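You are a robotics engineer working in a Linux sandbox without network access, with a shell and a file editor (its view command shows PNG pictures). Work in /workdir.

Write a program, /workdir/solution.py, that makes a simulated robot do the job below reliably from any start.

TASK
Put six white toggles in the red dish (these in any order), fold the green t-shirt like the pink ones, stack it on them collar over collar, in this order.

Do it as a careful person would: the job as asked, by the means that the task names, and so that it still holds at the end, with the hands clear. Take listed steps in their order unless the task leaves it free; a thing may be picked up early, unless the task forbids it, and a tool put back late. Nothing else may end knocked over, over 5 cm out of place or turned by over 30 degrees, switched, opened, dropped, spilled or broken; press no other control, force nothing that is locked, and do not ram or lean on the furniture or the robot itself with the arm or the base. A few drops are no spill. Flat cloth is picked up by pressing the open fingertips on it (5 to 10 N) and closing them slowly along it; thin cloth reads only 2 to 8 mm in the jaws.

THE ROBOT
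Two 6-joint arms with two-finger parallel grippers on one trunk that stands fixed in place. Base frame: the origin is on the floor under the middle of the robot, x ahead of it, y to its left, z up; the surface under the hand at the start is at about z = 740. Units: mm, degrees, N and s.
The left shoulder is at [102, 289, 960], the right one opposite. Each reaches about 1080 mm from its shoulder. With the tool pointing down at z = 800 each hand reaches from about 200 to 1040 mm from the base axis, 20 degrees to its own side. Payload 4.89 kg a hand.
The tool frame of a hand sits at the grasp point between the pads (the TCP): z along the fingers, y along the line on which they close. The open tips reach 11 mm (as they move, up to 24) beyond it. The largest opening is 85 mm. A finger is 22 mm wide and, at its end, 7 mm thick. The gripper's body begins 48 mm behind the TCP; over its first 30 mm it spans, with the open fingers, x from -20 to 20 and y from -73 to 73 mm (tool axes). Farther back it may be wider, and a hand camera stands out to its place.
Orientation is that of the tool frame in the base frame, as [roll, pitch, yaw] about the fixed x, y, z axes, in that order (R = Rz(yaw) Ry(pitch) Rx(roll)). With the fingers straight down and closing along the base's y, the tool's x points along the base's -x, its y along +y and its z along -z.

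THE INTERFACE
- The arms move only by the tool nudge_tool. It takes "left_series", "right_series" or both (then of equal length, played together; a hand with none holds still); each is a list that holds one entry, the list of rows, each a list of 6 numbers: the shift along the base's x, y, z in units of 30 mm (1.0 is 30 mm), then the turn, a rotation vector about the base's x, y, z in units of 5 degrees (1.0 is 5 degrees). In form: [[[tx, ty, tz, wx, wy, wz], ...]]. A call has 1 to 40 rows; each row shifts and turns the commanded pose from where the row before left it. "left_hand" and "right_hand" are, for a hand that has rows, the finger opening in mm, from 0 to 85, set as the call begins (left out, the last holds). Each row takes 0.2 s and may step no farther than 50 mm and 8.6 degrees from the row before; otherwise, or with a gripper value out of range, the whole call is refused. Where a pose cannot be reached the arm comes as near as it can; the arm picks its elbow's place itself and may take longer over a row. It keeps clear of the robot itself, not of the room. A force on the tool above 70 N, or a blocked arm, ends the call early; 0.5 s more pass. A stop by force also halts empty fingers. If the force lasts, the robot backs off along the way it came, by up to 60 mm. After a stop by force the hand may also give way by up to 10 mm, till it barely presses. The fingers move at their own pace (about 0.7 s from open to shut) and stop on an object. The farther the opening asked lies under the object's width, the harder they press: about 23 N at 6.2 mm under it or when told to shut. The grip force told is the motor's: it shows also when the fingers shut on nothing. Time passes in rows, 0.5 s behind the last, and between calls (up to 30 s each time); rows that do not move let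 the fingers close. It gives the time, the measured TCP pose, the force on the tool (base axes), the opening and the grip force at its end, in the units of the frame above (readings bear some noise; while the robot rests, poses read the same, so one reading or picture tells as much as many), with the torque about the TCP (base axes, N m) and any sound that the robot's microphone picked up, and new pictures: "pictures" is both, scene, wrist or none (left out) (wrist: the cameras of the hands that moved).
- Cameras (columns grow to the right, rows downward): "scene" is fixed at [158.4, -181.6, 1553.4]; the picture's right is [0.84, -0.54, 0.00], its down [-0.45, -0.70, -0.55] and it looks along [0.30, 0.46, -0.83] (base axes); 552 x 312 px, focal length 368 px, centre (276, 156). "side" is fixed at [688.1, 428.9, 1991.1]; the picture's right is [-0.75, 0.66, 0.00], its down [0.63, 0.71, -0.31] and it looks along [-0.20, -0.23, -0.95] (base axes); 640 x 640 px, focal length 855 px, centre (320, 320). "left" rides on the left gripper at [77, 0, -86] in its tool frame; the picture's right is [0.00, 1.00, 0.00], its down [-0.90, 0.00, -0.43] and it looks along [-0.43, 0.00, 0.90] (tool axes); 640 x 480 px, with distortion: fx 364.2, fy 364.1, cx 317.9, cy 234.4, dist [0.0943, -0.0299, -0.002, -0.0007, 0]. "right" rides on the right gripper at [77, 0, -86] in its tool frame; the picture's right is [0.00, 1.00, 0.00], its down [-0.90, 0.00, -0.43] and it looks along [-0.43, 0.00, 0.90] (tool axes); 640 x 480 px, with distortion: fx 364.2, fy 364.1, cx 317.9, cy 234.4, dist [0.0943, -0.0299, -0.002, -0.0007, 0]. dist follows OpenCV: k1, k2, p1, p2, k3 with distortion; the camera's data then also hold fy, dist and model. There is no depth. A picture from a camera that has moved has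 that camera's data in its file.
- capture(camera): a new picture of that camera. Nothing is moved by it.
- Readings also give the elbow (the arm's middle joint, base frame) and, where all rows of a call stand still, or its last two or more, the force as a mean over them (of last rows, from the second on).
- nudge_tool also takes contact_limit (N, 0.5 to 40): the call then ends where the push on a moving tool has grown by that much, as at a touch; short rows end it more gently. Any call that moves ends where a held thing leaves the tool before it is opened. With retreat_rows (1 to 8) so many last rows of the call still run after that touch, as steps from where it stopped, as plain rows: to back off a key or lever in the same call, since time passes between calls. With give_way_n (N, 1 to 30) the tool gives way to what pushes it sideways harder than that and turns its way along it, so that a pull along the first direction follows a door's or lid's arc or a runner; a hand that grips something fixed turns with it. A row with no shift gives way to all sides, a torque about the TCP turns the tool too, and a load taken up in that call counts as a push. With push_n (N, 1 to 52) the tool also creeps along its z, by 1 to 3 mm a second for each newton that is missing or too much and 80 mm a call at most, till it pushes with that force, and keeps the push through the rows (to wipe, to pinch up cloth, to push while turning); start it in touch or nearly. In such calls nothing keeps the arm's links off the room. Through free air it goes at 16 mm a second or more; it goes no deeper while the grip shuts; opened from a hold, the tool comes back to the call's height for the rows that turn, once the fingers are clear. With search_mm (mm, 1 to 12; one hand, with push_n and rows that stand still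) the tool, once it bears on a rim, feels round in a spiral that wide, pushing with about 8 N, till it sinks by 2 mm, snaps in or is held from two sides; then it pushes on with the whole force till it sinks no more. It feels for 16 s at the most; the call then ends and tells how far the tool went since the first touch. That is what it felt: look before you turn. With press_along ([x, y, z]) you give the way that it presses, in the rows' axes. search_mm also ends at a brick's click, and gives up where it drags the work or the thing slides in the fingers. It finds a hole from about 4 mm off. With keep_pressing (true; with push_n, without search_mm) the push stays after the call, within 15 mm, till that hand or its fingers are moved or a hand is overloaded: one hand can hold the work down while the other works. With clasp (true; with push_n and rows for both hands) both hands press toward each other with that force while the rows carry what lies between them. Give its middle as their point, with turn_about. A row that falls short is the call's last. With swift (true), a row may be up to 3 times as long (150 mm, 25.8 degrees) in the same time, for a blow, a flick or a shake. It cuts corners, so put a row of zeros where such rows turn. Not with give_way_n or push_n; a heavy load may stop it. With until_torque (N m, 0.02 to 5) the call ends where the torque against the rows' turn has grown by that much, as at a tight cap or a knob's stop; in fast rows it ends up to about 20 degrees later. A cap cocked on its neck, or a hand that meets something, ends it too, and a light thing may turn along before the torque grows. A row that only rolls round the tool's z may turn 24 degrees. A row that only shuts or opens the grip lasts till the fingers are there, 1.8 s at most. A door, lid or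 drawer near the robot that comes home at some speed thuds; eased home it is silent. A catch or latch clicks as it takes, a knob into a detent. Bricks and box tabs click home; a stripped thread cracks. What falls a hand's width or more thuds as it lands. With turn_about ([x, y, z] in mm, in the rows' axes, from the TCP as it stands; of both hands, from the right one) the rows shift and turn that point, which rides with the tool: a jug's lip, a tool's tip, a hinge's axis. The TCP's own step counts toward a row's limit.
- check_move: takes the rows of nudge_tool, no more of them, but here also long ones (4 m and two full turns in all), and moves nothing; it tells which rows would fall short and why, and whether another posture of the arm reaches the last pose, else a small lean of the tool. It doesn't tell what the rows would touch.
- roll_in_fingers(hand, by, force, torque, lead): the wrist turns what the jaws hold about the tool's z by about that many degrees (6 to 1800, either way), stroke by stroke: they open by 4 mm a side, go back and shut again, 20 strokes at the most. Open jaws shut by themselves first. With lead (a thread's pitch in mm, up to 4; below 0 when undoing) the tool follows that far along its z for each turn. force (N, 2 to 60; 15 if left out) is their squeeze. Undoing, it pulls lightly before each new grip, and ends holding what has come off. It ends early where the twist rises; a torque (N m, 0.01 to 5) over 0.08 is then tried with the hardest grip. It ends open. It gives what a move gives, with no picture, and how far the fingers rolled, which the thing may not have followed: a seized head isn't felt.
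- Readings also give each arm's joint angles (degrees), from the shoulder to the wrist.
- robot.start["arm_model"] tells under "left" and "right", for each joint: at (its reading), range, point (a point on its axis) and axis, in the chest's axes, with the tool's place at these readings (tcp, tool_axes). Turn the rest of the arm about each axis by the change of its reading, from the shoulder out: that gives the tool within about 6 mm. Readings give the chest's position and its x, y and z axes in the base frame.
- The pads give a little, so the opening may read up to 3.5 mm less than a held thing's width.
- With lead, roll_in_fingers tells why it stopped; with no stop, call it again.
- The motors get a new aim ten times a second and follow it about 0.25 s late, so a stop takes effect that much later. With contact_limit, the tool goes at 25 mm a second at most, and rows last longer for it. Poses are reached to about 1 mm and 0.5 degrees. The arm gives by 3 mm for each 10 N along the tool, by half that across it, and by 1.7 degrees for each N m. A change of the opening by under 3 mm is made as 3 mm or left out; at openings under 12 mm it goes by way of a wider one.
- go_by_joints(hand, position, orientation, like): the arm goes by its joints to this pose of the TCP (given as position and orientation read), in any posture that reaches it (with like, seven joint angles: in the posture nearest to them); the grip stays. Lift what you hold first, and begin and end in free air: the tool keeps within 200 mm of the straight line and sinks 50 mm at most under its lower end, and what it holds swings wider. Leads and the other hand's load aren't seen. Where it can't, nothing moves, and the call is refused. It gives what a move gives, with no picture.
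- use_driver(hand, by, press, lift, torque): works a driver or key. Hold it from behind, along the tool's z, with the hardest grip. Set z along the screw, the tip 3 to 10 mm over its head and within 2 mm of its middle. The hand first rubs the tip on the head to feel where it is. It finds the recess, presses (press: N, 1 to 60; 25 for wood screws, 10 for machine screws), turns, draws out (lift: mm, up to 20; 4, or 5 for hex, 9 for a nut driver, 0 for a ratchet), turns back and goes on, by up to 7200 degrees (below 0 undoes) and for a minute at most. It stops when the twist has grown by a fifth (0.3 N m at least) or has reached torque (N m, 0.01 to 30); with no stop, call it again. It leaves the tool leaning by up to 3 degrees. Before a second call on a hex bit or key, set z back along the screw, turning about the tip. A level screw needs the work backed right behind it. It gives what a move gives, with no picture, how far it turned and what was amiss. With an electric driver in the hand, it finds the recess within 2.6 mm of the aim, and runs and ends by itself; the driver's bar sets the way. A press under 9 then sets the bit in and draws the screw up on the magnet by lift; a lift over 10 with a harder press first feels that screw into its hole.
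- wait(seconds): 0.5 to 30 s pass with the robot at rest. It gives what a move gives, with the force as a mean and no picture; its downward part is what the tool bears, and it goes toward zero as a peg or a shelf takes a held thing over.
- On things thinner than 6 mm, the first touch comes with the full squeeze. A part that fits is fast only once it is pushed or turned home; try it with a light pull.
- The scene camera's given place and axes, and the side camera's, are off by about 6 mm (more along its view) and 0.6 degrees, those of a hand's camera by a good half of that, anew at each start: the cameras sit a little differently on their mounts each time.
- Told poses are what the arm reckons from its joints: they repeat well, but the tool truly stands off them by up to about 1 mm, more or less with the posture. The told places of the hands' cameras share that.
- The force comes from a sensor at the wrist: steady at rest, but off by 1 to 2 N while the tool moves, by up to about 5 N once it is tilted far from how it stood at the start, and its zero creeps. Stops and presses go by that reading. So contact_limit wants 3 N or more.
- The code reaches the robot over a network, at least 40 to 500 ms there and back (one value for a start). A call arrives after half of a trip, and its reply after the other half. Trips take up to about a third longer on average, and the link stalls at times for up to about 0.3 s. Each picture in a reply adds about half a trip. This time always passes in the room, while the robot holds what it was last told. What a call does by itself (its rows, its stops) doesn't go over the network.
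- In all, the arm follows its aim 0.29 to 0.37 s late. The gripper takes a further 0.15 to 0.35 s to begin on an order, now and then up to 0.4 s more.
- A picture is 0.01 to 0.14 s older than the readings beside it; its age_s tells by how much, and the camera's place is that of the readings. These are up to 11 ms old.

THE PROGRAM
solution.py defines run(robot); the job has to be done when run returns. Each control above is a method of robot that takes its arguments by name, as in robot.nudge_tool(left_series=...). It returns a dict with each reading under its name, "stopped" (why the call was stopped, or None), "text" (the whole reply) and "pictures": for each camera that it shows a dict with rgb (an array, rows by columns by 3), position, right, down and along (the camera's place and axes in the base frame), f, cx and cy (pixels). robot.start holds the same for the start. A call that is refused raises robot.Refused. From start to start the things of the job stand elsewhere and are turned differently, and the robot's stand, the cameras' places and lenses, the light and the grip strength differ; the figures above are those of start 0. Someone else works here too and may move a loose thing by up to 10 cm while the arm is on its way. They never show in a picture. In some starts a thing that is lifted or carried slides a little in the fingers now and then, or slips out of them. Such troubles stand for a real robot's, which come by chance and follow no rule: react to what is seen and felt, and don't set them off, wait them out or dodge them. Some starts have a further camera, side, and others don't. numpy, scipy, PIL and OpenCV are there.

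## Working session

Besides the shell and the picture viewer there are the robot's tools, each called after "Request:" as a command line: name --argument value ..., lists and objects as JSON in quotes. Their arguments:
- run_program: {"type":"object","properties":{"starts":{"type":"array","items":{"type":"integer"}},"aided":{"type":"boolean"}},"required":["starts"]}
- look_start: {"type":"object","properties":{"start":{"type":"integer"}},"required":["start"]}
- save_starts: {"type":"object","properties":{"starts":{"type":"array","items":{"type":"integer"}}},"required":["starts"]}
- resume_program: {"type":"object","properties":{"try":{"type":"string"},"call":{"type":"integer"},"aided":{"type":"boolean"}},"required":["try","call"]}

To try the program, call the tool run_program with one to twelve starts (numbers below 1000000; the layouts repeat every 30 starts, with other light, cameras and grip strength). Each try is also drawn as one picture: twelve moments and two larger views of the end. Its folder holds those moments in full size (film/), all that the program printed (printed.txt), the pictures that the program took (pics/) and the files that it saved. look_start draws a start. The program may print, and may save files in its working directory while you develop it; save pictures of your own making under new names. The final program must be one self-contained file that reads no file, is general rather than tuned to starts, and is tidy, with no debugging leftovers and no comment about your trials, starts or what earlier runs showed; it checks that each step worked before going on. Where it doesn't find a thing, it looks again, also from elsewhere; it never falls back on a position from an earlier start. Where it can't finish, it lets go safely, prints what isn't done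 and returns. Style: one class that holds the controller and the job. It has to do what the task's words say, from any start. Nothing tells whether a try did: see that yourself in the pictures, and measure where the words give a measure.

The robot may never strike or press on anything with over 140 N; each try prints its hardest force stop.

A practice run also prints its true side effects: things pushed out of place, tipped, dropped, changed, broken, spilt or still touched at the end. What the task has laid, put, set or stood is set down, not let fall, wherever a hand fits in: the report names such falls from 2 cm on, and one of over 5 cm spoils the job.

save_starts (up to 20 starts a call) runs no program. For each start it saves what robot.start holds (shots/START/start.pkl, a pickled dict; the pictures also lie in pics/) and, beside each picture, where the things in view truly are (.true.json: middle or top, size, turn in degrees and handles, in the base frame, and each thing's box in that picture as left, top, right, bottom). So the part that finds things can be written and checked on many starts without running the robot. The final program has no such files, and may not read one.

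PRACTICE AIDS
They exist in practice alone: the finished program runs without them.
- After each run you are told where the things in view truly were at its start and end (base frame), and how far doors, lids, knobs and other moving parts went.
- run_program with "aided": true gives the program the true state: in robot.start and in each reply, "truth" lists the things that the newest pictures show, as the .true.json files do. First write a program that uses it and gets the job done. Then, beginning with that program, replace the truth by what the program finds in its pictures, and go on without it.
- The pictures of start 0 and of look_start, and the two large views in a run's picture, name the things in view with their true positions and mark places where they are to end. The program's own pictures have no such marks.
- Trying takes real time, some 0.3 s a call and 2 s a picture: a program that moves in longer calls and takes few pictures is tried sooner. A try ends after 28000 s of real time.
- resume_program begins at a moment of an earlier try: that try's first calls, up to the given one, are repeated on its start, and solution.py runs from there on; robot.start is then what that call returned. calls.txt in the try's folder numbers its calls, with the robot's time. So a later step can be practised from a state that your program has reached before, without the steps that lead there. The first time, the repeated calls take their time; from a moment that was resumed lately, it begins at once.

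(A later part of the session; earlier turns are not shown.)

View /tmp/m1.png

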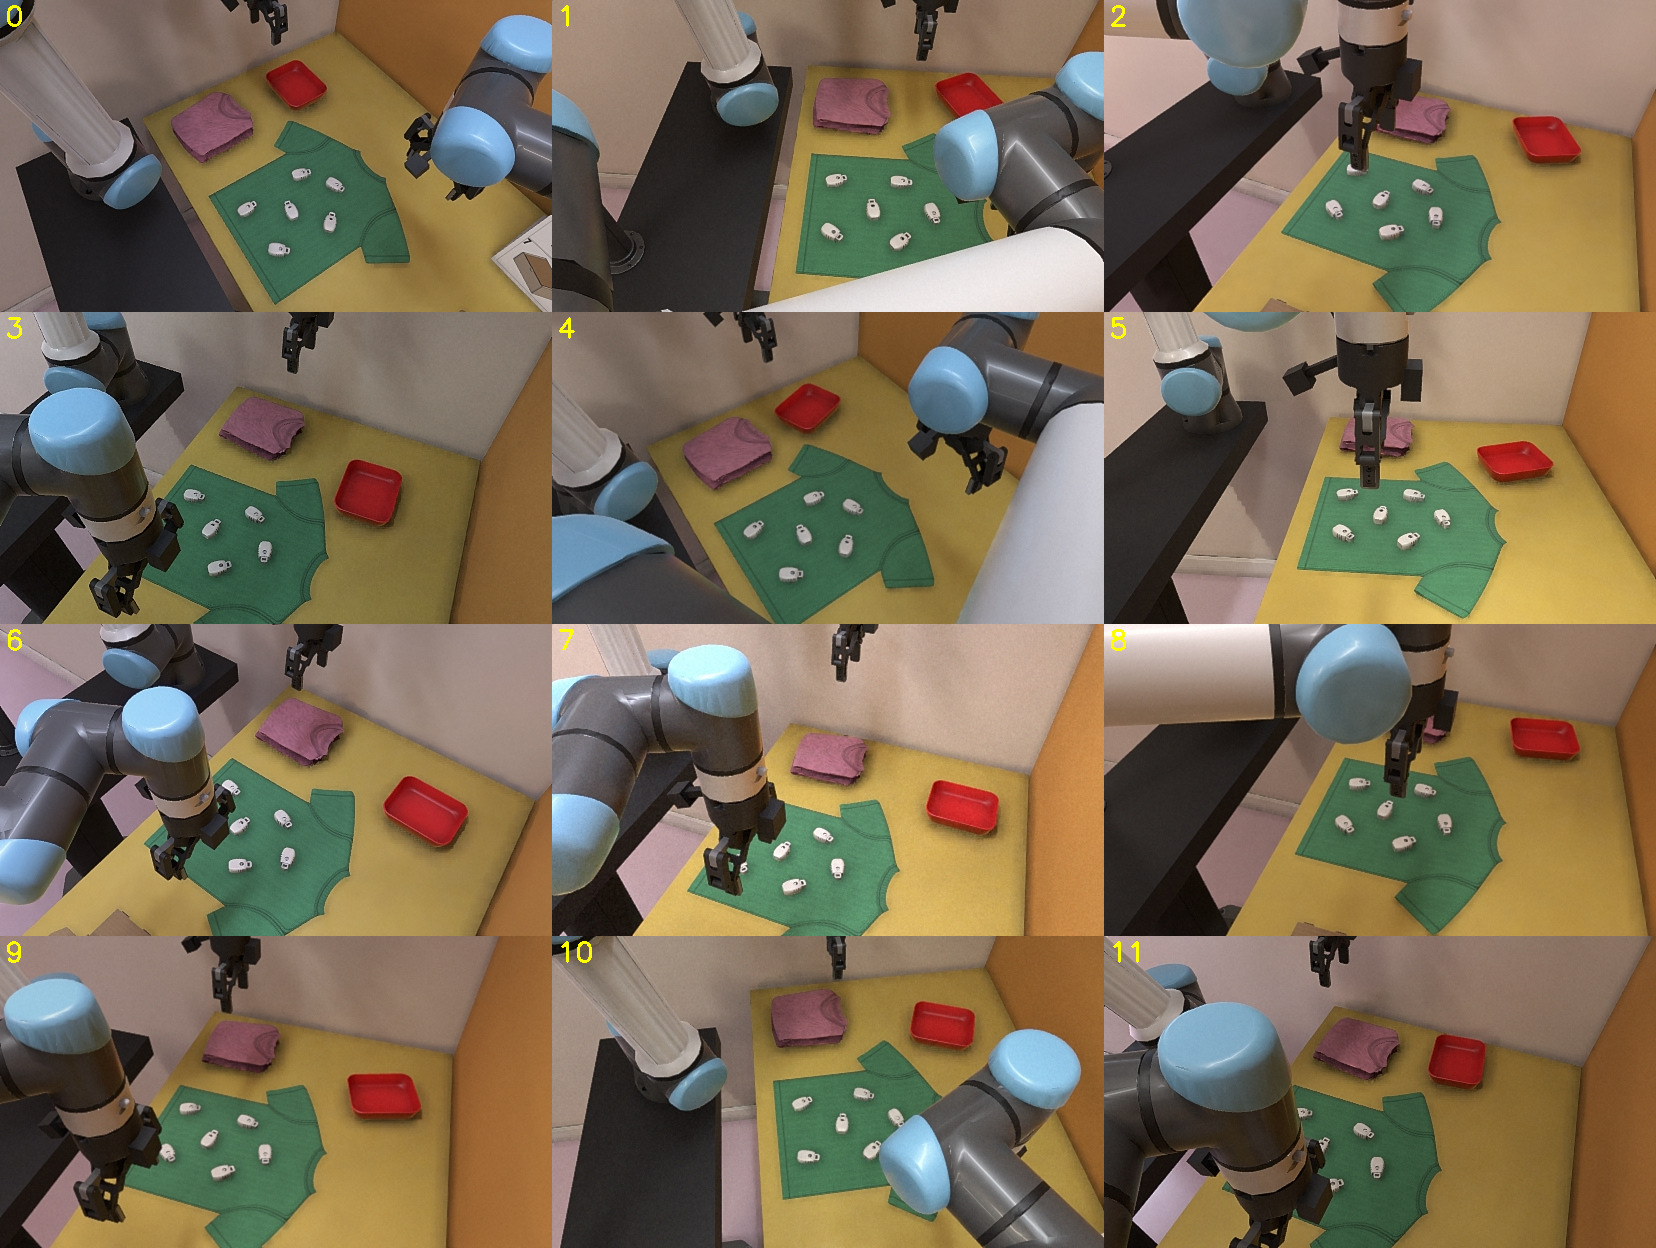

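```bash
cd /workdir; python3 -c "
import pickle, json, glob
for i in range(20):
    s=pickle.load(open(f'shots/{i}/start.pkl','rb'))
    th={}
    for f in glob.glob(f'shots/{i}/pics/*.true.json'):
        for t in json.load(open(f))['things']:
            th[(t['name'],tuple(t['centre']))]=t
    print('==',i,list(s['pictures']),s['left_position'],s['left_orientation'],s['right_position'],s['right_orientation'],s['chest position'])
    for (n,c),t in sorted(th.items()):
        if 'mailer' in n or 'toggle' in n: continue
        print('   ',n,c,{k:v for k,v in t.items() if k not in('name','centre','box','corners')})
    print('    tog',[(c[:2],t['yaw'],t['size']) for (n,c),t in sorted(th.items()) if 'toggle' in n][:6])
"
```

```text
== 0 ['scene', 'right', 'left', 'side'] [517.5, 426.1, 1009.5] [-180.0, 0.0, 180.0] [558.2, -53.4, 1001.0] [-180.0, 0.0, 180.0] [-0.1, -0.1, 960.0]
    folded pink t-shirt (348.0, 439.0, 750.0) {'size': [180.0, 199.0, 20.0], 'yaw': -84.0, 'tilt': 0, 'foot_top_z': [737.0, 762.0]}
    folded pink t-shirt (353.0, 443.0, 770.0) {'size': [180.0, 199.0, 20.0], 'yaw': -82.0, 'tilt': 0, 'foot_top_z': [760.0, 781.0]}
    green t-shirt (445.0, 110.0, 742.0) {'top_z': 748.0, 'own_corners': [[240.0, -41.0, 742.0], [240.0, 261.0, 743.0], [546.0, 340.0, 743.0], [546.0, -120.0, 743.0]], 'lies_open': 1.0, 'neck': [625.0, 110.0, 742.0]}
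    red dish (621.0, 434.0, 757.0) {'size': [160.0, 130.0, 35.0], 'yaw': -89.0, 'tilt': 0, 'foot_top_z': [740.0, 775.0]}
    tog [((301.0, 175.0), -87.0, [29.0, 47.0, 18.0]), ((309.0, 50.0), -131.0, [29.0, 47.0, 18.0]), ((385.0, 115.0), -10.0, [29.0, 47.0, 18.0]), ((445.0, 40.0), -50.0, [29.0, 47.0, 18.0]), ((464.0, 182.0), -108.0, [29.0, 47.0, 18.0]), ((515.0, 110.0), -160.0, [29.0, 47.0, 18.0])]
== 1 ['scene', 'right', 'left', 'side'] [466.8, 446.5, 976.7] [180.0, 0.0, -180.0] [560.7, -7.3, 991.5] [-180.0, 0.1, 180.0] [0.1, -0.1, 960.1]
    folded pink t-shirt (327.0, 465.0, 750.0) {'size': [180.0, 199.0, 20.0], 'yaw': -91.0, 'tilt': 0, 'foot_top_z': [737.0, 762.0]}
    folded pink t-shirt (332.0, 473.0, 770.0) {'size': [180.0, 199.0, 20.0], 'yaw': -88.0, 'tilt': 0, 'foot_top_z': [760.0, 781.0]}
    green t-shirt (445.0, 160.0, 742.0) {'top_z': 748.0, 'own_corners': [[240.0, 9.0, 742.0], [240.0, 311.0, 743.0], [546.0, 390.0, 743.0], [546.0, -70.0, 743.0]], 'lies_open': 1.0, 'neck': [625.0, 160.0, 742.0]}
    red dish (630.0, 506.0, 757.0) {'size': [160.0, 130.0, 35.0], 'yaw': -62.0, 'tilt': 0, 'foot_top_z': [740.0, 775.0]}
    tog [((305.0, 230.0), -70.0, [29.0, 47.0, 18.0]), ((306.0, 97.0), -122.0, [29.0, 47.0, 18.0]), ((388.0, 161.0), 9.0, [29.0, 47.0, 18.0]), ((445.0, 90.0), -50.0, [29.0, 47.0, 18.0]), ((450.0, 236.0), -91.0, [29.0, 47.0, 18.0]), ((515.0, 160.0), -160.0, [29.0, 47.0, 18.0])]
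== 2 ['scene', 'right', 'left', 'side'] [435.6, 453.7, 1076.5] [180.0, 0.0, 180.0] [559.6, 26.9, 1061.7] [-180.0, 0.0, 180.0] [0.1, -0.0, 960.0]
    folded pink t-shirt (447.0, 527.0, 750.0) {'size': [180.0, 199.0, 20.0], 'yaw': -86.0, 'tilt': 0, 'foot_top_z': [737.0, 762.0]}
    folded pink t-shirt (452.0, 531.0, 770.0) {'size': [180.0, 199.0, 20.0], 'yaw': -83.0, 'tilt': 0, 'foot_top_z': [760.0, 781.0]}
    green t-shirt (545.0, 210.0, 742.0) {'top_z': 748.0, 'own_corners': [[340.0, 59.0, 742.0], [340.0, 361.0, 743.0], [646.0, 440.0, 743.0], [646.0, -20.0, 743.0]], 'lies_open': 1.0, 'neck': [725.0, 210.0, 742.0]}
    red dish (785.0, 557.0, 757.0) {'size': [160.0, 130.0, 35.0], 'yaw': -64.0, 'tilt': 0, 'foot_top_z': [740.0, 775.0]}
    tog [((405.0, 280.0), -70.0, [29.0, 47.0, 18.0]), ((416.0, 148.0), -125.0, [29.0, 47.0, 18.0]), ((494.0, 215.0), -8.0, [29.0, 47.0, 18.0]), ((545.0, 140.0), -50.0, [29.0, 47.0, 18.0]), ((562.0, 283.0), -105.0, [29.0, 47.0, 18.0]), ((614.0, 210.0), -162.0, [29.0, 47.0, 18.0])]
== 3 ['scene', 'right', 'left', 'side'] [559.8, 455.2, 1037.0] [180.0, 0.0, 180.0] [556.1, -67.3, 1009.3] [180.0, 0.0, -180.0] [0.2, -0.0, 960.0]
    folded pink t-shirt (449.0, 491.0, 750.0) {'size': [180.0, 199.0, 20.0], 'yaw': -95.0, 'tilt': 0, 'foot_top_z': [737.0, 762.0]}
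    folded pink t-shirt (455.0, 498.0, 770.0) {'size': [180.0, 199.0, 20.0], 'yaw': -93.0, 'tilt': 0, 'foot_top_z': [760.0, 781.0]}
    green t-shirt (545.0, 160.0, 742.0) {'top_z': 748.0, 'own_corners': [[340.0, 9.0, 742.0], [340.0, 311.0, 743.0], [646.0, 390.0, 743.0], [646.0, -70.0, 743.0]], 'lies_open': 1.0, 'neck': [725.0, 160.0, 742.0]}
    red dish (765.0, 396.0, 757.0) {'size': [160.0, 130.0, 35.0], 'yaw': -88.0, 'tilt': 0, 'foot_top_z': [740.0, 775.0]}
    tog [((404.0, 224.0), -78.0, [29.0, 47.0, 18.0]), ((410.0, 104.0), -120.0, [29.0, 47.0, 18.0]), ((485.0, 165.0), -10.0, [29.0, 47.0, 18.0]), ((547.0, 90.0), -48.0, [29.0, 47.0, 18.0]), ((555.0, 235.0), -105.0, [29.0, 47.0, 18.0]), ((615.0, 160.0), -160.0, [29.0, 47.0, 18.0])]
== 4 ['scene', 'right', 'left', 'side'] [483.9, 428.4, 1011.8] [180.0, 0.1, 179.8] [555.8, -72.8, 1036.8] [180.0, 0.0, -180.0] [0.1, 0.0, 960.0]
    folded pink t-shirt (361.0, 429.0, 750.0) {'size': [180.0, 199.0, 20.0], 'yaw': -85.0, 'tilt': 0, 'foot_top_z': [737.0, 762.0]}
    folded pink t-shirt (365.0, 433.0, 770.0) {'size': [180.0, 199.0, 20.0], 'yaw': -82.0, 'tilt': 0, 'foot_top_z': [760.0, 781.0]}
    green t-shirt (445.0, 110.0, 742.0) {'top_z': 748.0, 'own_corners': [[240.0, -41.0, 742.0], [240.0, 261.0, 743.0], [546.0, 340.0, 743.0], [546.0, -120.0, 743.0]], 'lies_open': 1.0, 'neck': [625.0, 110.0, 742.0]}
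    red dish (610.0, 442.0, 757.0) {'size': [160.0, 130.0, 35.0], 'yaw': 20.0, 'tilt': 0, 'foot_top_z': [740.0, 775.0]}
    tog [((304.0, 187.0), -76.0, [29.0, 47.0, 18.0]), ((315.0, 50.0), -125.0, [29.0, 47.0, 18.0]), ((385.0, 115.0), -10.0, [29.0, 47.0, 18.0]), ((445.0, 40.0), -50.0, [29.0, 47.0, 18.0]), ((458.0, 183.0), -97.0, [29.0, 47.0, 18.0]), ((515.0, 110.0), -160.0, [29.0, 47.0, 18.0])]
== 5 ['scene', 'right', 'left', 'side'] [493.6, 418.4, 994.2] [-179.9, 0.0, 180.0] [541.5, -144.9, 1056.9] [180.0, 0.0, 180.0] [-0.0, 0.0, 959.9]
    folded pink t-shirt (502.0, 447.0, 750.0) {'size': [180.0, 199.0, 20.0], 'yaw': -95.0, 'tilt': 0, 'foot_top_z': [737.0, 762.0]}
    folded pink t-shirt (508.0, 454.0, 770.0) {'size': [180.0, 199.0, 20.0], 'yaw': -92.0, 'tilt': 0, 'foot_top_z': [760.0, 781.0]}
    green t-shirt (595.0, 110.0, 742.0) {'top_z': 748.0, 'own_corners': [[390.0, -41.0, 742.0], [390.0, 260.0, 743.0], [696.0, 340.0, 743.0], [696.0, -120.0, 743.0]], 'lies_open': 1.0, 'neck': [775.0, 110.0, 742.0]}
    red dish (851.0, 336.0, 757.0) {'size': [160.0, 130.0, 35.0], 'yaw': -162.0, 'tilt': 0, 'foot_top_z': [740.0, 775.0]}
    tog [((455.0, 180.0), -70.0, [29.0, 47.0, 18.0]), ((465.0, 50.0), -125.0, [29.0, 47.0, 18.0]), ((535.0, 115.0), -10.0, [29.0, 47.0, 18.0]), ((595.0, 40.0), -50.0, [29.0, 47.0, 18.0]), ((605.0, 185.0), -105.0, [29.0, 47.0, 18.0]), ((665.0, 110.0), -160.0, [29.0, 47.0, 18.0])]
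== 6 ['scene', 'right', 'left', 'side'] [476.3, 426.8, 999.2] [179.9, -0.1, 180.0] [560.5, -0.4, 979.0] [-180.0, 0.0, 180.0] [-0.1, 0.1, 960.0]
    folded pink t-shirt (432.0, 476.0, 750.0) {'size': [180.0, 199.0, 20.0], 'yaw': -89.0, 'tilt': 0, 'foot_top_z': [737.0, 762.0]}
    folded pink t-shirt (437.0, 483.0, 770.0) {'size': [180.0, 199.0, 20.0], 'yaw': -86.0, 'tilt': 0, 'foot_top_z': [760.0, 781.0]}
    green t-shirt (545.0, 160.0, 742.0) {'top_z': 748.0, 'own_corners': [[340.0, 9.0, 742.0], [340.0, 311.0, 743.0], [646.0, 390.0, 743.0], [646.0, -70.0, 743.0]], 'lies_open': 1.0, 'neck': [725.0, 160.0, 742.0]}
    red dish (796.0, 433.0, 757.0) {'size': [160.0, 130.0, 35.0], 'yaw': -2.0, 'tilt': 0, 'foot_top_z': [740.0, 775.0]}
    tog [((405.0, 231.0), -96.0, [29.0, 47.0, 18.0]), ((416.0, 104.0), -121.0, [29.0, 47.0, 18.0]), ((485.0, 165.0), -10.0, [29.0, 47.0, 18.0]), ((545.0, 90.0), -50.0, [29.0, 47.0, 18.0]), ((553.0, 234.0), -108.0, [29.0, 47.0, 18.0]), ((615.0, 160.0), -160.0, [29.0, 47.0, 18.0])]
== 7 ['scene', 'right', 'left', 'side'] [540.5, 428.1, 1078.1] [-180.0, 0.1, 180.0] [557.9, -55.0, 1029.2] [179.9, -0.1, 179.5] [0.1, -0.1, 960.0]
    folded pink t-shirt (475.0, 498.0, 750.0) {'size': [180.0, 199.0, 20.0], 'yaw': -84.0, 'tilt': 0, 'foot_top_z': [737.0, 762.0]}
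    folded pink t-shirt (479.0, 503.0, 770.0) {'size': [180.0, 199.0, 20.0], 'yaw': -81.0, 'tilt': 0, 'foot_top_z': [760.0, 781.0]}
    green t-shirt (545.0, 160.0, 742.0) {'top_z': 748.0, 'own_corners': [[340.0, 9.0, 742.0], [340.0, 311.0, 743.0], [646.0, 390.0, 743.0], [646.0, -70.0, 743.0]], 'lies_open': 1.0, 'neck': [725.0, 160.0, 742.0]}
    red dish (838.0, 427.0, 757.0) {'size': [160.0, 130.0, 35.0], 'yaw': -1.0, 'tilt': 0, 'foot_top_z': [740.0, 775.0]}
    tog [((405.0, 230.0), -70.0, [29.0, 47.0, 18.0]), ((415.0, 100.0), -125.0, [29.0, 47.0, 18.0]), ((485.0, 165.0), -10.0, [29.0, 47.0, 18.0]), ((545.0, 90.0), -50.0, [29.0, 47.0, 18.0]), ((555.0, 235.0), -105.0, [29.0, 47.0, 18.0]), ((615.0, 160.0), -160.0, [29.0, 47.0, 18.0])]
== 8 ['scene', 'right', 'left', 'side'] [488.1, 450.7, 1023.4] [-179.9, 0.0, -180.0] [558.6, 45.0, 1051.8] [179.9, 0.0, 179.9] [0.2, 0.1, 960.0]
    folded pink t-shirt (473.0, 556.0, 750.0) {'size': [180.0, 199.0, 20.0], 'yaw': -94.0, 'tilt': 0, 'foot_top_z': [737.0, 762.0]}
    folded pink t-shirt (479.0, 563.0, 770.0) {'size': [180.0, 199.0, 20.0], 'yaw': -91.0, 'tilt': 0, 'foot_top_z': [760.0, 781.0]}
    green t-shirt (545.0, 210.0, 742.0) {'top_z': 748.0, 'own_corners': [[340.0, 59.0, 742.0], [340.0, 361.0, 743.0], [646.0, 440.0, 743.0], [646.0, -20.0, 743.0]], 'lies_open': 1.0, 'neck': [725.0, 210.0, 742.0]}
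    red dish (803.0, 548.0, 757.0) {'size': [160.0, 130.0, 35.0], 'yaw': 9.0, 'tilt': 0, 'foot_top_z': [740.0, 775.0]}
    tog [((407.0, 273.0), -72.0, [29.0, 47.0, 18.0]), ((415.0, 150.0), -125.0, [29.0, 47.0, 18.0]), ((485.0, 215.0), -10.0, [29.0, 47.0, 18.0]), ((544.0, 139.0), -51.0, [29.0, 47.0, 18.0]), ((555.0, 293.0), -95.0, [29.0, 47.0, 18.0]), ((615.0, 210.0), -160.0, [29.0, 47.0, 18.0])]
== 9 ['scene', 'right', 'left', 'side'] [451.6, 485.2, 1020.6] [180.0, 0.1, -180.0] [472.6, 42.3, 1001.5] [180.0, 0.0, -180.0] [-0.1, -0.1, 959.9]
    folded pink t-shirt (392.0, 635.0, 750.0) {'size': [180.0, 199.0, 20.0], 'yaw': -86.0, 'tilt': 0, 'foot_top_z': [737.0, 762.0]}
    folded pink t-shirt (396.0, 640.0, 770.0) {'size': [180.0, 199.0, 20.0], 'yaw': -84.0, 'tilt': 0, 'foot_top_z': [760.0, 781.0]}
    green t-shirt (495.0, 310.0, 742.0) {'top_z': 748.0, 'own_corners': [[290.0, 159.0, 742.0], [290.0, 461.0, 743.0], [596.0, 540.0, 743.0], [596.0, 80.0, 743.0]], 'lies_open': 1.0, 'neck': [675.0, 310.0, 742.0]}
    red dish (780.0, 549.0, 757.0) {'size': [160.0, 130.0, 35.0], 'yaw': 18.0, 'tilt': 0, 'foot_top_z': [740.0, 775.0]}
    tog [((354.0, 385.0), -71.0, [29.0, 47.0, 18.0]), ((364.0, 252.0), -126.0, [29.0, 47.0, 18.0]), ((435.0, 315.0), -10.0, [29.0, 47.0, 18.0]), ((496.0, 243.0), -53.0, [29.0, 47.0, 18.0]), ((499.0, 385.0), -98.0, [29.0, 47.0, 18.0]), ((565.0, 310.0), -160.0, [29.0, 47.0, 18.0])]
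== 10 ['scene', 'right', 'left', 'side'] [460.1, 548.5, 977.3] [-180.0, 0.0, 179.9] [560.0, 9.7, 1019.7] [180.0, 0.0, -179.9] [0.1, 0.0, 960.1]
    folded pink t-shirt (396.0, 585.0, 750.0) {'size': [180.0, 199.0, 20.0], 'yaw': -89.0, 'tilt': 0, 'foot_top_z': [737.0, 762.0]}
    folded pink t-shirt (401.0, 593.0, 770.0) {'size': [180.0, 199.0, 20.0], 'yaw': -87.0, 'tilt': 0, 'foot_top_z': [760.0, 781.0]}
    green t-shirt (495.0, 260.0, 742.0) {'top_z': 748.0, 'own_corners': [[290.0, 109.0, 742.0], [290.0, 411.0, 743.0], [596.0, 490.0, 743.0], [596.0, 30.0, 743.0]], 'lies_open': 1.0, 'neck': [675.0, 260.0, 742.0]}
    red dish (741.0, 510.0, 757.0) {'size': [160.0, 130.0, 35.0], 'yaw': -22.0, 'tilt': 0, 'foot_top_z': [740.0, 775.0]}
    tog [((354.0, 193.0), -103.0, [29.0, 47.0, 18.0]), ((355.0, 330.0), -70.0, [29.0, 47.0, 18.0]), ((439.0, 265.0), -12.0, [29.0, 47.0, 18.0]), ((495.0, 190.0), -50.0, [29.0, 47.0, 18.0]), ((502.0, 334.0), -114.0, [29.0, 47.0, 18.0]), ((565.0, 260.0), -160.0, [29.0, 47.0, 18.0])]
== 11 ['scene', 'right', 'left', 'side'] [369.0, 572.4, 1014.9] [-180.0, 0.0, -180.0] [558.2, 51.3, 1026.9] [180.0, 0.0, 179.9] [0.0, -0.1, 960.0]
    folded pink t-shirt (386.0, 624.0, 750.0) {'size': [180.0, 199.0, 20.0], 'yaw': -95.0, 'tilt': 0, 'foot_top_z': [737.0, 762.0]}
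    folded pink t-shirt (393.0, 631.0, 770.0) {'size': [180.0, 199.0, 20.0], 'yaw': -93.0, 'tilt': 0, 'foot_top_z': [760.0, 781.0]}
    green t-shirt (495.0, 310.0, 742.0) {'top_z': 748.0, 'own_corners': [[290.0, 159.0, 742.0], [290.0, 461.0, 743.0], [596.0, 540.0, 743.0], [596.0, 80.0, 743.0]], 'lies_open': 1.0, 'neck': [675.0, 310.0, 742.0]}
    red dish (643.0, 664.0, 757.0) {'size': [160.0, 130.0, 35.0], 'yaw': -84.0, 'tilt': 0, 'foot_top_z': [740.0, 775.0]}
    tog [((355.0, 254.0), -123.0, [29.0, 47.0, 18.0]), ((355.0, 379.0), -66.0, [29.0, 47.0, 18.0]), ((435.0, 315.0), -10.0, [29.0, 47.0, 18.0]), ((495.0, 240.0), -50.0, [29.0, 47.0, 18.0]), ((505.0, 385.0), -105.0, [29.0, 47.0, 18.0]), ((565.0, 310.0), -160.0, [29.0, 47.0, 18.0])]
== 12 ['scene', 'right', 'left', 'side'] [353.7, 477.1, 1053.0] [-180.0, 0.1, 180.0] [472.5, 39.0, 1009.3] [-180.0, 0.0, 180.0] [-0.0, -0.2, 959.9]
    folded pink t-shirt (387.0, 597.0, 750.0) {'size': [180.0, 199.0, 20.0], 'yaw': -89.0, 'tilt': 0, 'foot_top_z': [737.0, 762.0]}
    folded pink t-shirt (391.0, 604.0, 770.0) {'size': [180.0, 199.0, 20.0], 'yaw': -86.0, 'tilt': 0, 'foot_top_z': [760.0, 781.0]}
    green t-shirt (495.0, 260.0, 742.0) {'top_z': 748.0, 'own_corners': [[290.0, 109.0, 742.0], [290.0, 411.0, 743.0], [596.0, 490.0, 743.0], [596.0, 30.0, 743.0]], 'lies_open': 1.0, 'neck': [675.0, 260.0, 742.0]}
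    red dish (699.0, 635.0, 757.0) {'size': [160.0, 130.0, 35.0], 'yaw': 167.0, 'tilt': 0, 'foot_top_z': [740.0, 775.0]}
    tog [((365.0, 200.0), -125.0, [29.0, 47.0, 18.0]), ((415.0, 441.0), -66.0, [29.0, 47.0, 18.0]), ((440.0, 266.0), -3.0, [29.0, 47.0, 18.0]), ((495.0, 190.0), -50.0, [29.0, 47.0, 18.0]), ((505.0, 335.0), -105.0, [29.0, 47.0, 18.0]), ((565.0, 260.0), -160.0, [29.0, 47.0, 18.0])]
== 13 ['scene', 'right', 'left', 'side'] [406.6, 533.2, 1000.8] [-180.0, 0.0, -179.9] [557.2, 54.1, 1042.3] [180.0, 0.0, -180.0] [0.1, 0.0, 960.1]
    folded pink t-shirt (343.0, 586.0, 750.0) {'size': [180.0, 199.0, 20.0], 'yaw': -89.0, 'tilt': 0, 'foot_top_z': [737.0, 762.0]}
    folded pink t-shirt (347.0, 593.0, 770.0) {'size': [180.0, 199.0, 20.0], 'yaw': -86.0, 'tilt': 0, 'foot_top_z': [760.0, 781.0]}
    green t-shirt (445.0, 260.0, 742.0) {'top_z': 748.0, 'own_corners': [[240.0, 109.0, 742.0], [240.0, 411.0, 743.0], [546.0, 490.0, 743.0], [546.0, 30.0, 743.0]], 'lies_open': 1.0, 'neck': [625.0, 260.0, 742.0]}
    red dish (683.0, 597.0, 757.0) {'size': [160.0, 130.0, 35.0], 'yaw': 18.0, 'tilt': 0, 'foot_top_z': [740.0, 775.0]}
    tog [((307.0, 322.0), -69.0, [29.0, 47.0, 18.0]), ((315.0, 200.0), -125.0, [29.0, 47.0, 18.0]), ((389.0, 259.0), -15.0, [29.0, 47.0, 18.0]), ((445.0, 190.0), -50.0, [29.0, 47.0, 18.0]), ((449.0, 336.0), -97.0, [29.0, 47.0, 18.0]), ((515.0, 258.0), 175.0, [29.0, 47.0, 18.0])]
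== 14 ['scene', 'right', 'left', 'side'] [488.9, 424.4, 994.7] [-179.9, 0.0, 180.0] [615.0, -164.7, 1054.2] [180.0, 0.0, -180.0] [0.0, -0.1, 960.1]
    folded pink t-shirt (503.0, 439.0, 750.0) {'size': [180.0, 199.0, 20.0], 'yaw': -87.0, 'tilt': 0, 'foot_top_z': [737.0, 762.0]}
    folded pink t-shirt (507.0, 444.0, 770.0) {'size': [180.0, 199.0, 20.0], 'yaw': -84.0, 'tilt': 0, 'foot_top_z': [760.0, 781.0]}
    green t-shirt (595.0, 110.0, 742.0) {'top_z': 748.0, 'own_corners': [[390.0, -41.0, 742.0], [390.0, 260.0, 743.0], [696.0, 340.0, 743.0], [696.0, -120.0, 743.0]], 'lies_open': 1.0, 'neck': [775.0, 110.0, 742.0]}
    red dish (744.0, 500.0, 757.0) {'size': [160.0, 130.0, 35.0], 'yaw': -180.0, 'tilt': 0, 'foot_top_z': [740.0, 775.0]}
    tog [((455.0, 180.0), -70.0, [29.0, 47.0, 18.0]), ((541.0, 111.0), -4.0, [29.0, 47.0, 18.0]), ((574.0, -74.0), -158.0, [29.0, 47.0, 18.0]), ((591.0, 37.0), -48.0, [29.0, 47.0, 18.0]), ((598.0, 183.0), -106.0, [29.0, 47.0, 18.0]), ((665.0, 110.0), -160.0, [29.0, 47.0, 18.0])]
== 15 ['scene', 'right', 'left', 'side'] [492.6, 464.4, 1007.2] [180.0, 0.0, 180.0] [559.2, -32.4, 1067.4] [179.9, 0.0, -180.0] [0.0, -0.1, 960.2]
    folded pink t-shirt (442.0, 495.0, 750.0) {'size': [180.0, 199.0, 20.0], 'yaw': -99.0, 'tilt': 0, 'foot_top_z': [737.0, 762.0]}
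    folded pink t-shirt (450.0, 501.0, 770.0) {'size': [180.0, 199.0, 20.0], 'yaw': -97.0, 'tilt': 0, 'foot_top_z': [760.0, 781.0]}
    green t-shirt (545.0, 160.0, 742.0) {'top_z': 748.0, 'own_corners': [[340.0, 9.0, 742.0], [340.0, 311.0, 743.0], [646.0, 390.0, 743.0], [646.0, -70.0, 743.0]], 'lies_open': 1.0, 'neck': [725.0, 160.0, 742.0]}
    red dish (758.0, 536.0, 757.0) {'size': [160.0, 130.0, 35.0], 'yaw': 21.0, 'tilt': 0, 'foot_top_z': [740.0, 775.0]}
    tog [((405.0, 230.0), -70.0, [29.0, 47.0, 18.0]), ((409.0, 103.0), -119.0, [29.0, 47.0, 18.0]), ((489.0, 160.0), -5.0, [29.0, 47.0, 18.0]), ((545.0, 90.0), -50.0, [29.0, 47.0, 18.0]), ((563.0, 231.0), -97.0, [29.0, 47.0, 18.0]), ((615.0, 160.0), -160.0, [29.0, 47.0, 18.0])]
== 16 ['scene', 'right', 'left', 'side'] [635.0, 417.7, 1004.7] [-180.0, 0.0, 180.0] [545.5, -130.0, 1062.5] [-180.0, 0.0, 180.0] [0.1, 0.1, 959.9]
    folded pink t-shirt (535.0, 437.0, 750.0) {'size': [180.0, 199.0, 20.0], 'yaw': -96.0, 'tilt': 0, 'foot_top_z': [737.0, 762.0]}
    folded pink t-shirt (541.0, 444.0, 770.0) {'size': [180.0, 199.0, 20.0], 'yaw': -93.0, 'tilt': 0, 'foot_top_z': [760.0, 781.0]}
    green t-shirt (645.0, 110.0, 742.0) {'top_z': 748.0, 'own_corners': [[440.0, -41.0, 742.0], [440.0, 260.0, 743.0], [746.0, 340.0, 743.0], [746.0, -120.0, 743.0]], 'lies_open': 1.0, 'neck': [825.0, 110.0, 742.0]}
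    red dish (867.0, 429.0, 757.0) {'size': [160.0, 130.0, 35.0], 'yaw': -135.0, 'tilt': 0, 'foot_top_z': [740.0, 775.0]}
    tog [((505.0, 187.0), -71.0, [29.0, 47.0, 18.0]), ((515.0, 50.0), -125.0, [29.0, 47.0, 18.0]), ((585.0, 115.0), -10.0, [29.0, 47.0, 18.0]), ((641.0, 36.0), -58.0, [29.0, 47.0, 18.0]), ((655.0, 185.0), -105.0, [29.0, 47.0, 18.0]), ((715.0, 110.0), -160.0, [29.0, 47.0, 18.0])]
== 17 ['scene', 'right', 'left', 'side'] [553.2, 568.5, 1048.8] [180.0, 0.0, 180.0] [559.8, 26.0, 1075.3] [179.9, 0.0, 180.0] [-0.1, 0.1, 960.0]
    folded pink t-shirt (498.0, 555.0, 750.0) {'size': [180.0, 199.0, 20.0], 'yaw': -89.0, 'tilt': 0, 'foot_top_z': [737.0, 762.0]}
    folded pink t-shirt (503.0, 562.0, 770.0) {'size': [180.0, 199.0, 20.0], 'yaw': -86.0, 'tilt': 0, 'foot_top_z': [760.0, 781.0]}
    green t-shirt (595.0, 210.0, 742.0) {'top_z': 748.0, 'own_corners': [[390.0, 59.0, 742.0], [390.0, 360.0, 743.0], [696.0, 440.0, 743.0], [696.0, -20.0, 743.0]], 'lies_open': 1.0, 'neck': [775.0, 210.0, 742.0]}
    red dish (745.0, 556.0, 757.0) {'size': [160.0, 130.0, 35.0], 'yaw': -86.0, 'tilt': 0, 'foot_top_z': [740.0, 775.0]}
    tog [((454.0, 270.0), -75.0, [29.0, 47.0, 18.0]), ((457.0, 157.0), -126.0, [29.0, 47.0, 18.0]), ((537.0, 211.0), -7.0, [29.0, 47.0, 18.0]), ((599.0, 290.0), -99.0, [29.0, 47.0, 18.0]), ((601.0, 136.0), -47.0, [29.0, 47.0, 18.0]), ((665.0, 210.0), -160.0, [29.0, 47.0, 18.0])]
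== 18 ['scene', 'right', 'left', 'side'] [443.6, 651.6, 974.7] [-180.0, 0.0, 180.0] [470.0, 62.2, 978.7] [-180.0, 0.0, 180.0] [0.1, -0.0, 960.0]
    folded pink t-shirt (410.0, 630.0, 750.0) {'size': [180.0, 199.0, 20.0], 'yaw': -96.0, 'tilt': 0, 'foot_top_z': [737.0, 762.0]}
    folded pink t-shirt (416.0, 637.0, 770.0) {'size': [180.0, 199.0, 20.0], 'yaw': -93.0, 'tilt': 0, 'foot_top_z': [760.0, 781.0]}
    green t-shirt (495.0, 310.0, 742.0) {'top_z': 748.0, 'own_corners': [[290.0, 159.0, 742.0], [290.0, 461.0, 743.0], [596.0, 540.0, 743.0], [596.0, 80.0, 743.0]], 'lies_open': 1.0, 'neck': [675.0, 310.0, 742.0]}
    red dish (746.0, 630.0, 757.0) {'size': [160.0, 130.0, 35.0], 'yaw': -152.0, 'tilt': 0, 'foot_top_z': [740.0, 775.0]}
    tog [((355.0, 388.0), -70.0, [29.0, 47.0, 18.0]), ((365.0, 250.0), -125.0, [29.0, 47.0, 18.0]), ((435.0, 315.0), -10.0, [29.0, 47.0, 18.0]), ((495.0, 240.0), -50.0, [29.0, 47.0, 18.0]), ((505.0, 385.0), -105.0, [29.0, 47.0, 18.0]), ((565.0, 310.0), -160.0, [29.0, 47.0, 18.0])]
== 19 ['scene', 'right', 'left', 'side'] [479.3, 534.1, 1044.5] [180.0, 0.0, -180.0] [472.3, 46.7, 1054.9] [-180.0, 0.1, 179.9] [-0.1, -0.0, 960.0]
    folded pink t-shirt (514.0, 580.0, 750.0) {'size': [180.0, 199.0, 20.0], 'yaw': -83.0, 'tilt': 0, 'foot_top_z': [737.0, 762.0]}
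    folded pink t-shirt (518.0, 585.0, 770.0) {'size': [180.0, 199.0, 20.0], 'yaw': -81.0, 'tilt': 0, 'foot_top_z': [760.0, 781.0]}
    green t-shirt (595.0, 260.0, 742.0) {'top_z': 748.0, 'own_corners': [[390.0, 109.0, 742.0], [390.0, 410.0, 743.0], [696.0, 490.0, 743.0], [696.0, 30.0, 743.0]], 'lies_open': 1.0, 'neck': [775.0, 260.0, 742.0]}
    red dish (783.0, 594.0, 757.0) {'size': [160.0, 130.0, 35.0], 'yaw': -176.0, 'tilt': 0, 'foot_top_z': [740.0, 775.0]}
    tog [((456.0, 199.0), -119.0, [29.0, 47.0, 18.0]), ((458.0, 327.0), -66.0, [29.0, 47.0, 18.0]), ((535.0, 265.0), -10.0, [29.0, 47.0, 18.0]), ((595.0, 190.0), -50.0, [29.0, 47.0, 18.0]), ((605.0, 335.0), -105.0, [29.0, 47.0, 18.0]), ((665.0, 260.0), -160.0, [29.0, 47.0, 18.0])]
```

Request:
look_start --start 18

```text
clock: 0.0
left_position: [443.6, 651.6, 974.7]
left_orientation: [-180.0, 0.0, 180.0]
left_contact_force: [0.0, 0.0, 0.0]
left_torque: [0.0, 0.0, 0.0]
left_width: 85.2
left_gripper_force: 0.1
left_joint angles: [-48.6, -3.6, 0.0, 118.9, 115.2, 90.0, -48.6]
left_elbow: [48.1, 395.2, 1384.1]
right_position: [470.0, 62.2, 978.7]
right_orientation: [-180.0, 0.0, 180.0]
right_contact_force: [0.0, 0.0, 0.0]
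right_torque: [0.0, 0.0, 0.0]
right_width: 85.2
right_gripper_force: 0.1
right_joint angles: [37.4, 20.9, 0.0, 89.5, 110.4, 90.0, 37.4]
right_elbow: [175.9, -323.0, 1357.1]
chest position: [0.1, -0.0, 960.0]
chest axes: [[1.0, -0.0002, 0.0], [0.0002, 1.0, 0.0], [0.0, 0.0, 1.0]]
pictures: runs/002_start18/pics/000_scene.png, runs/002_start18/pics/000_right.png, runs/002_start18/pics/000_left.png, runs/002_start18/pics/000_side.png
```

```bash
cd /workdir; python3 -c "
import cv2, numpy as np
ims=[cv2.imread(f'/workdir/shots/{i}/pics/000_left.png') for i in [1,2,9,11,13,14,17,18,19]]
cv2.imwrite('/tmp/m1.png',np.vstack([np.hstack(ims[r*3:r*3+3]) for r in range(3)]))
ims=[cv2.imread(f'/workdir/shots/{i}/pics/000_side.png') for i in [1,5,9,12,14,16]]
print([i.shape for i in ims])
ims=[cv2.resize(i,(640,640)) for i in ims]
cv2.imwrite('/tmp/m2.png',np.vstack([np.hstack(ims[r*3:r*3+3]) for r in range(2)]))
"
```

```text
[(640, 640, 3), (640, 640, 3), (640, 640, 3), (640, 640, 3), (640, 640, 3), (640, 640, 3)]
```

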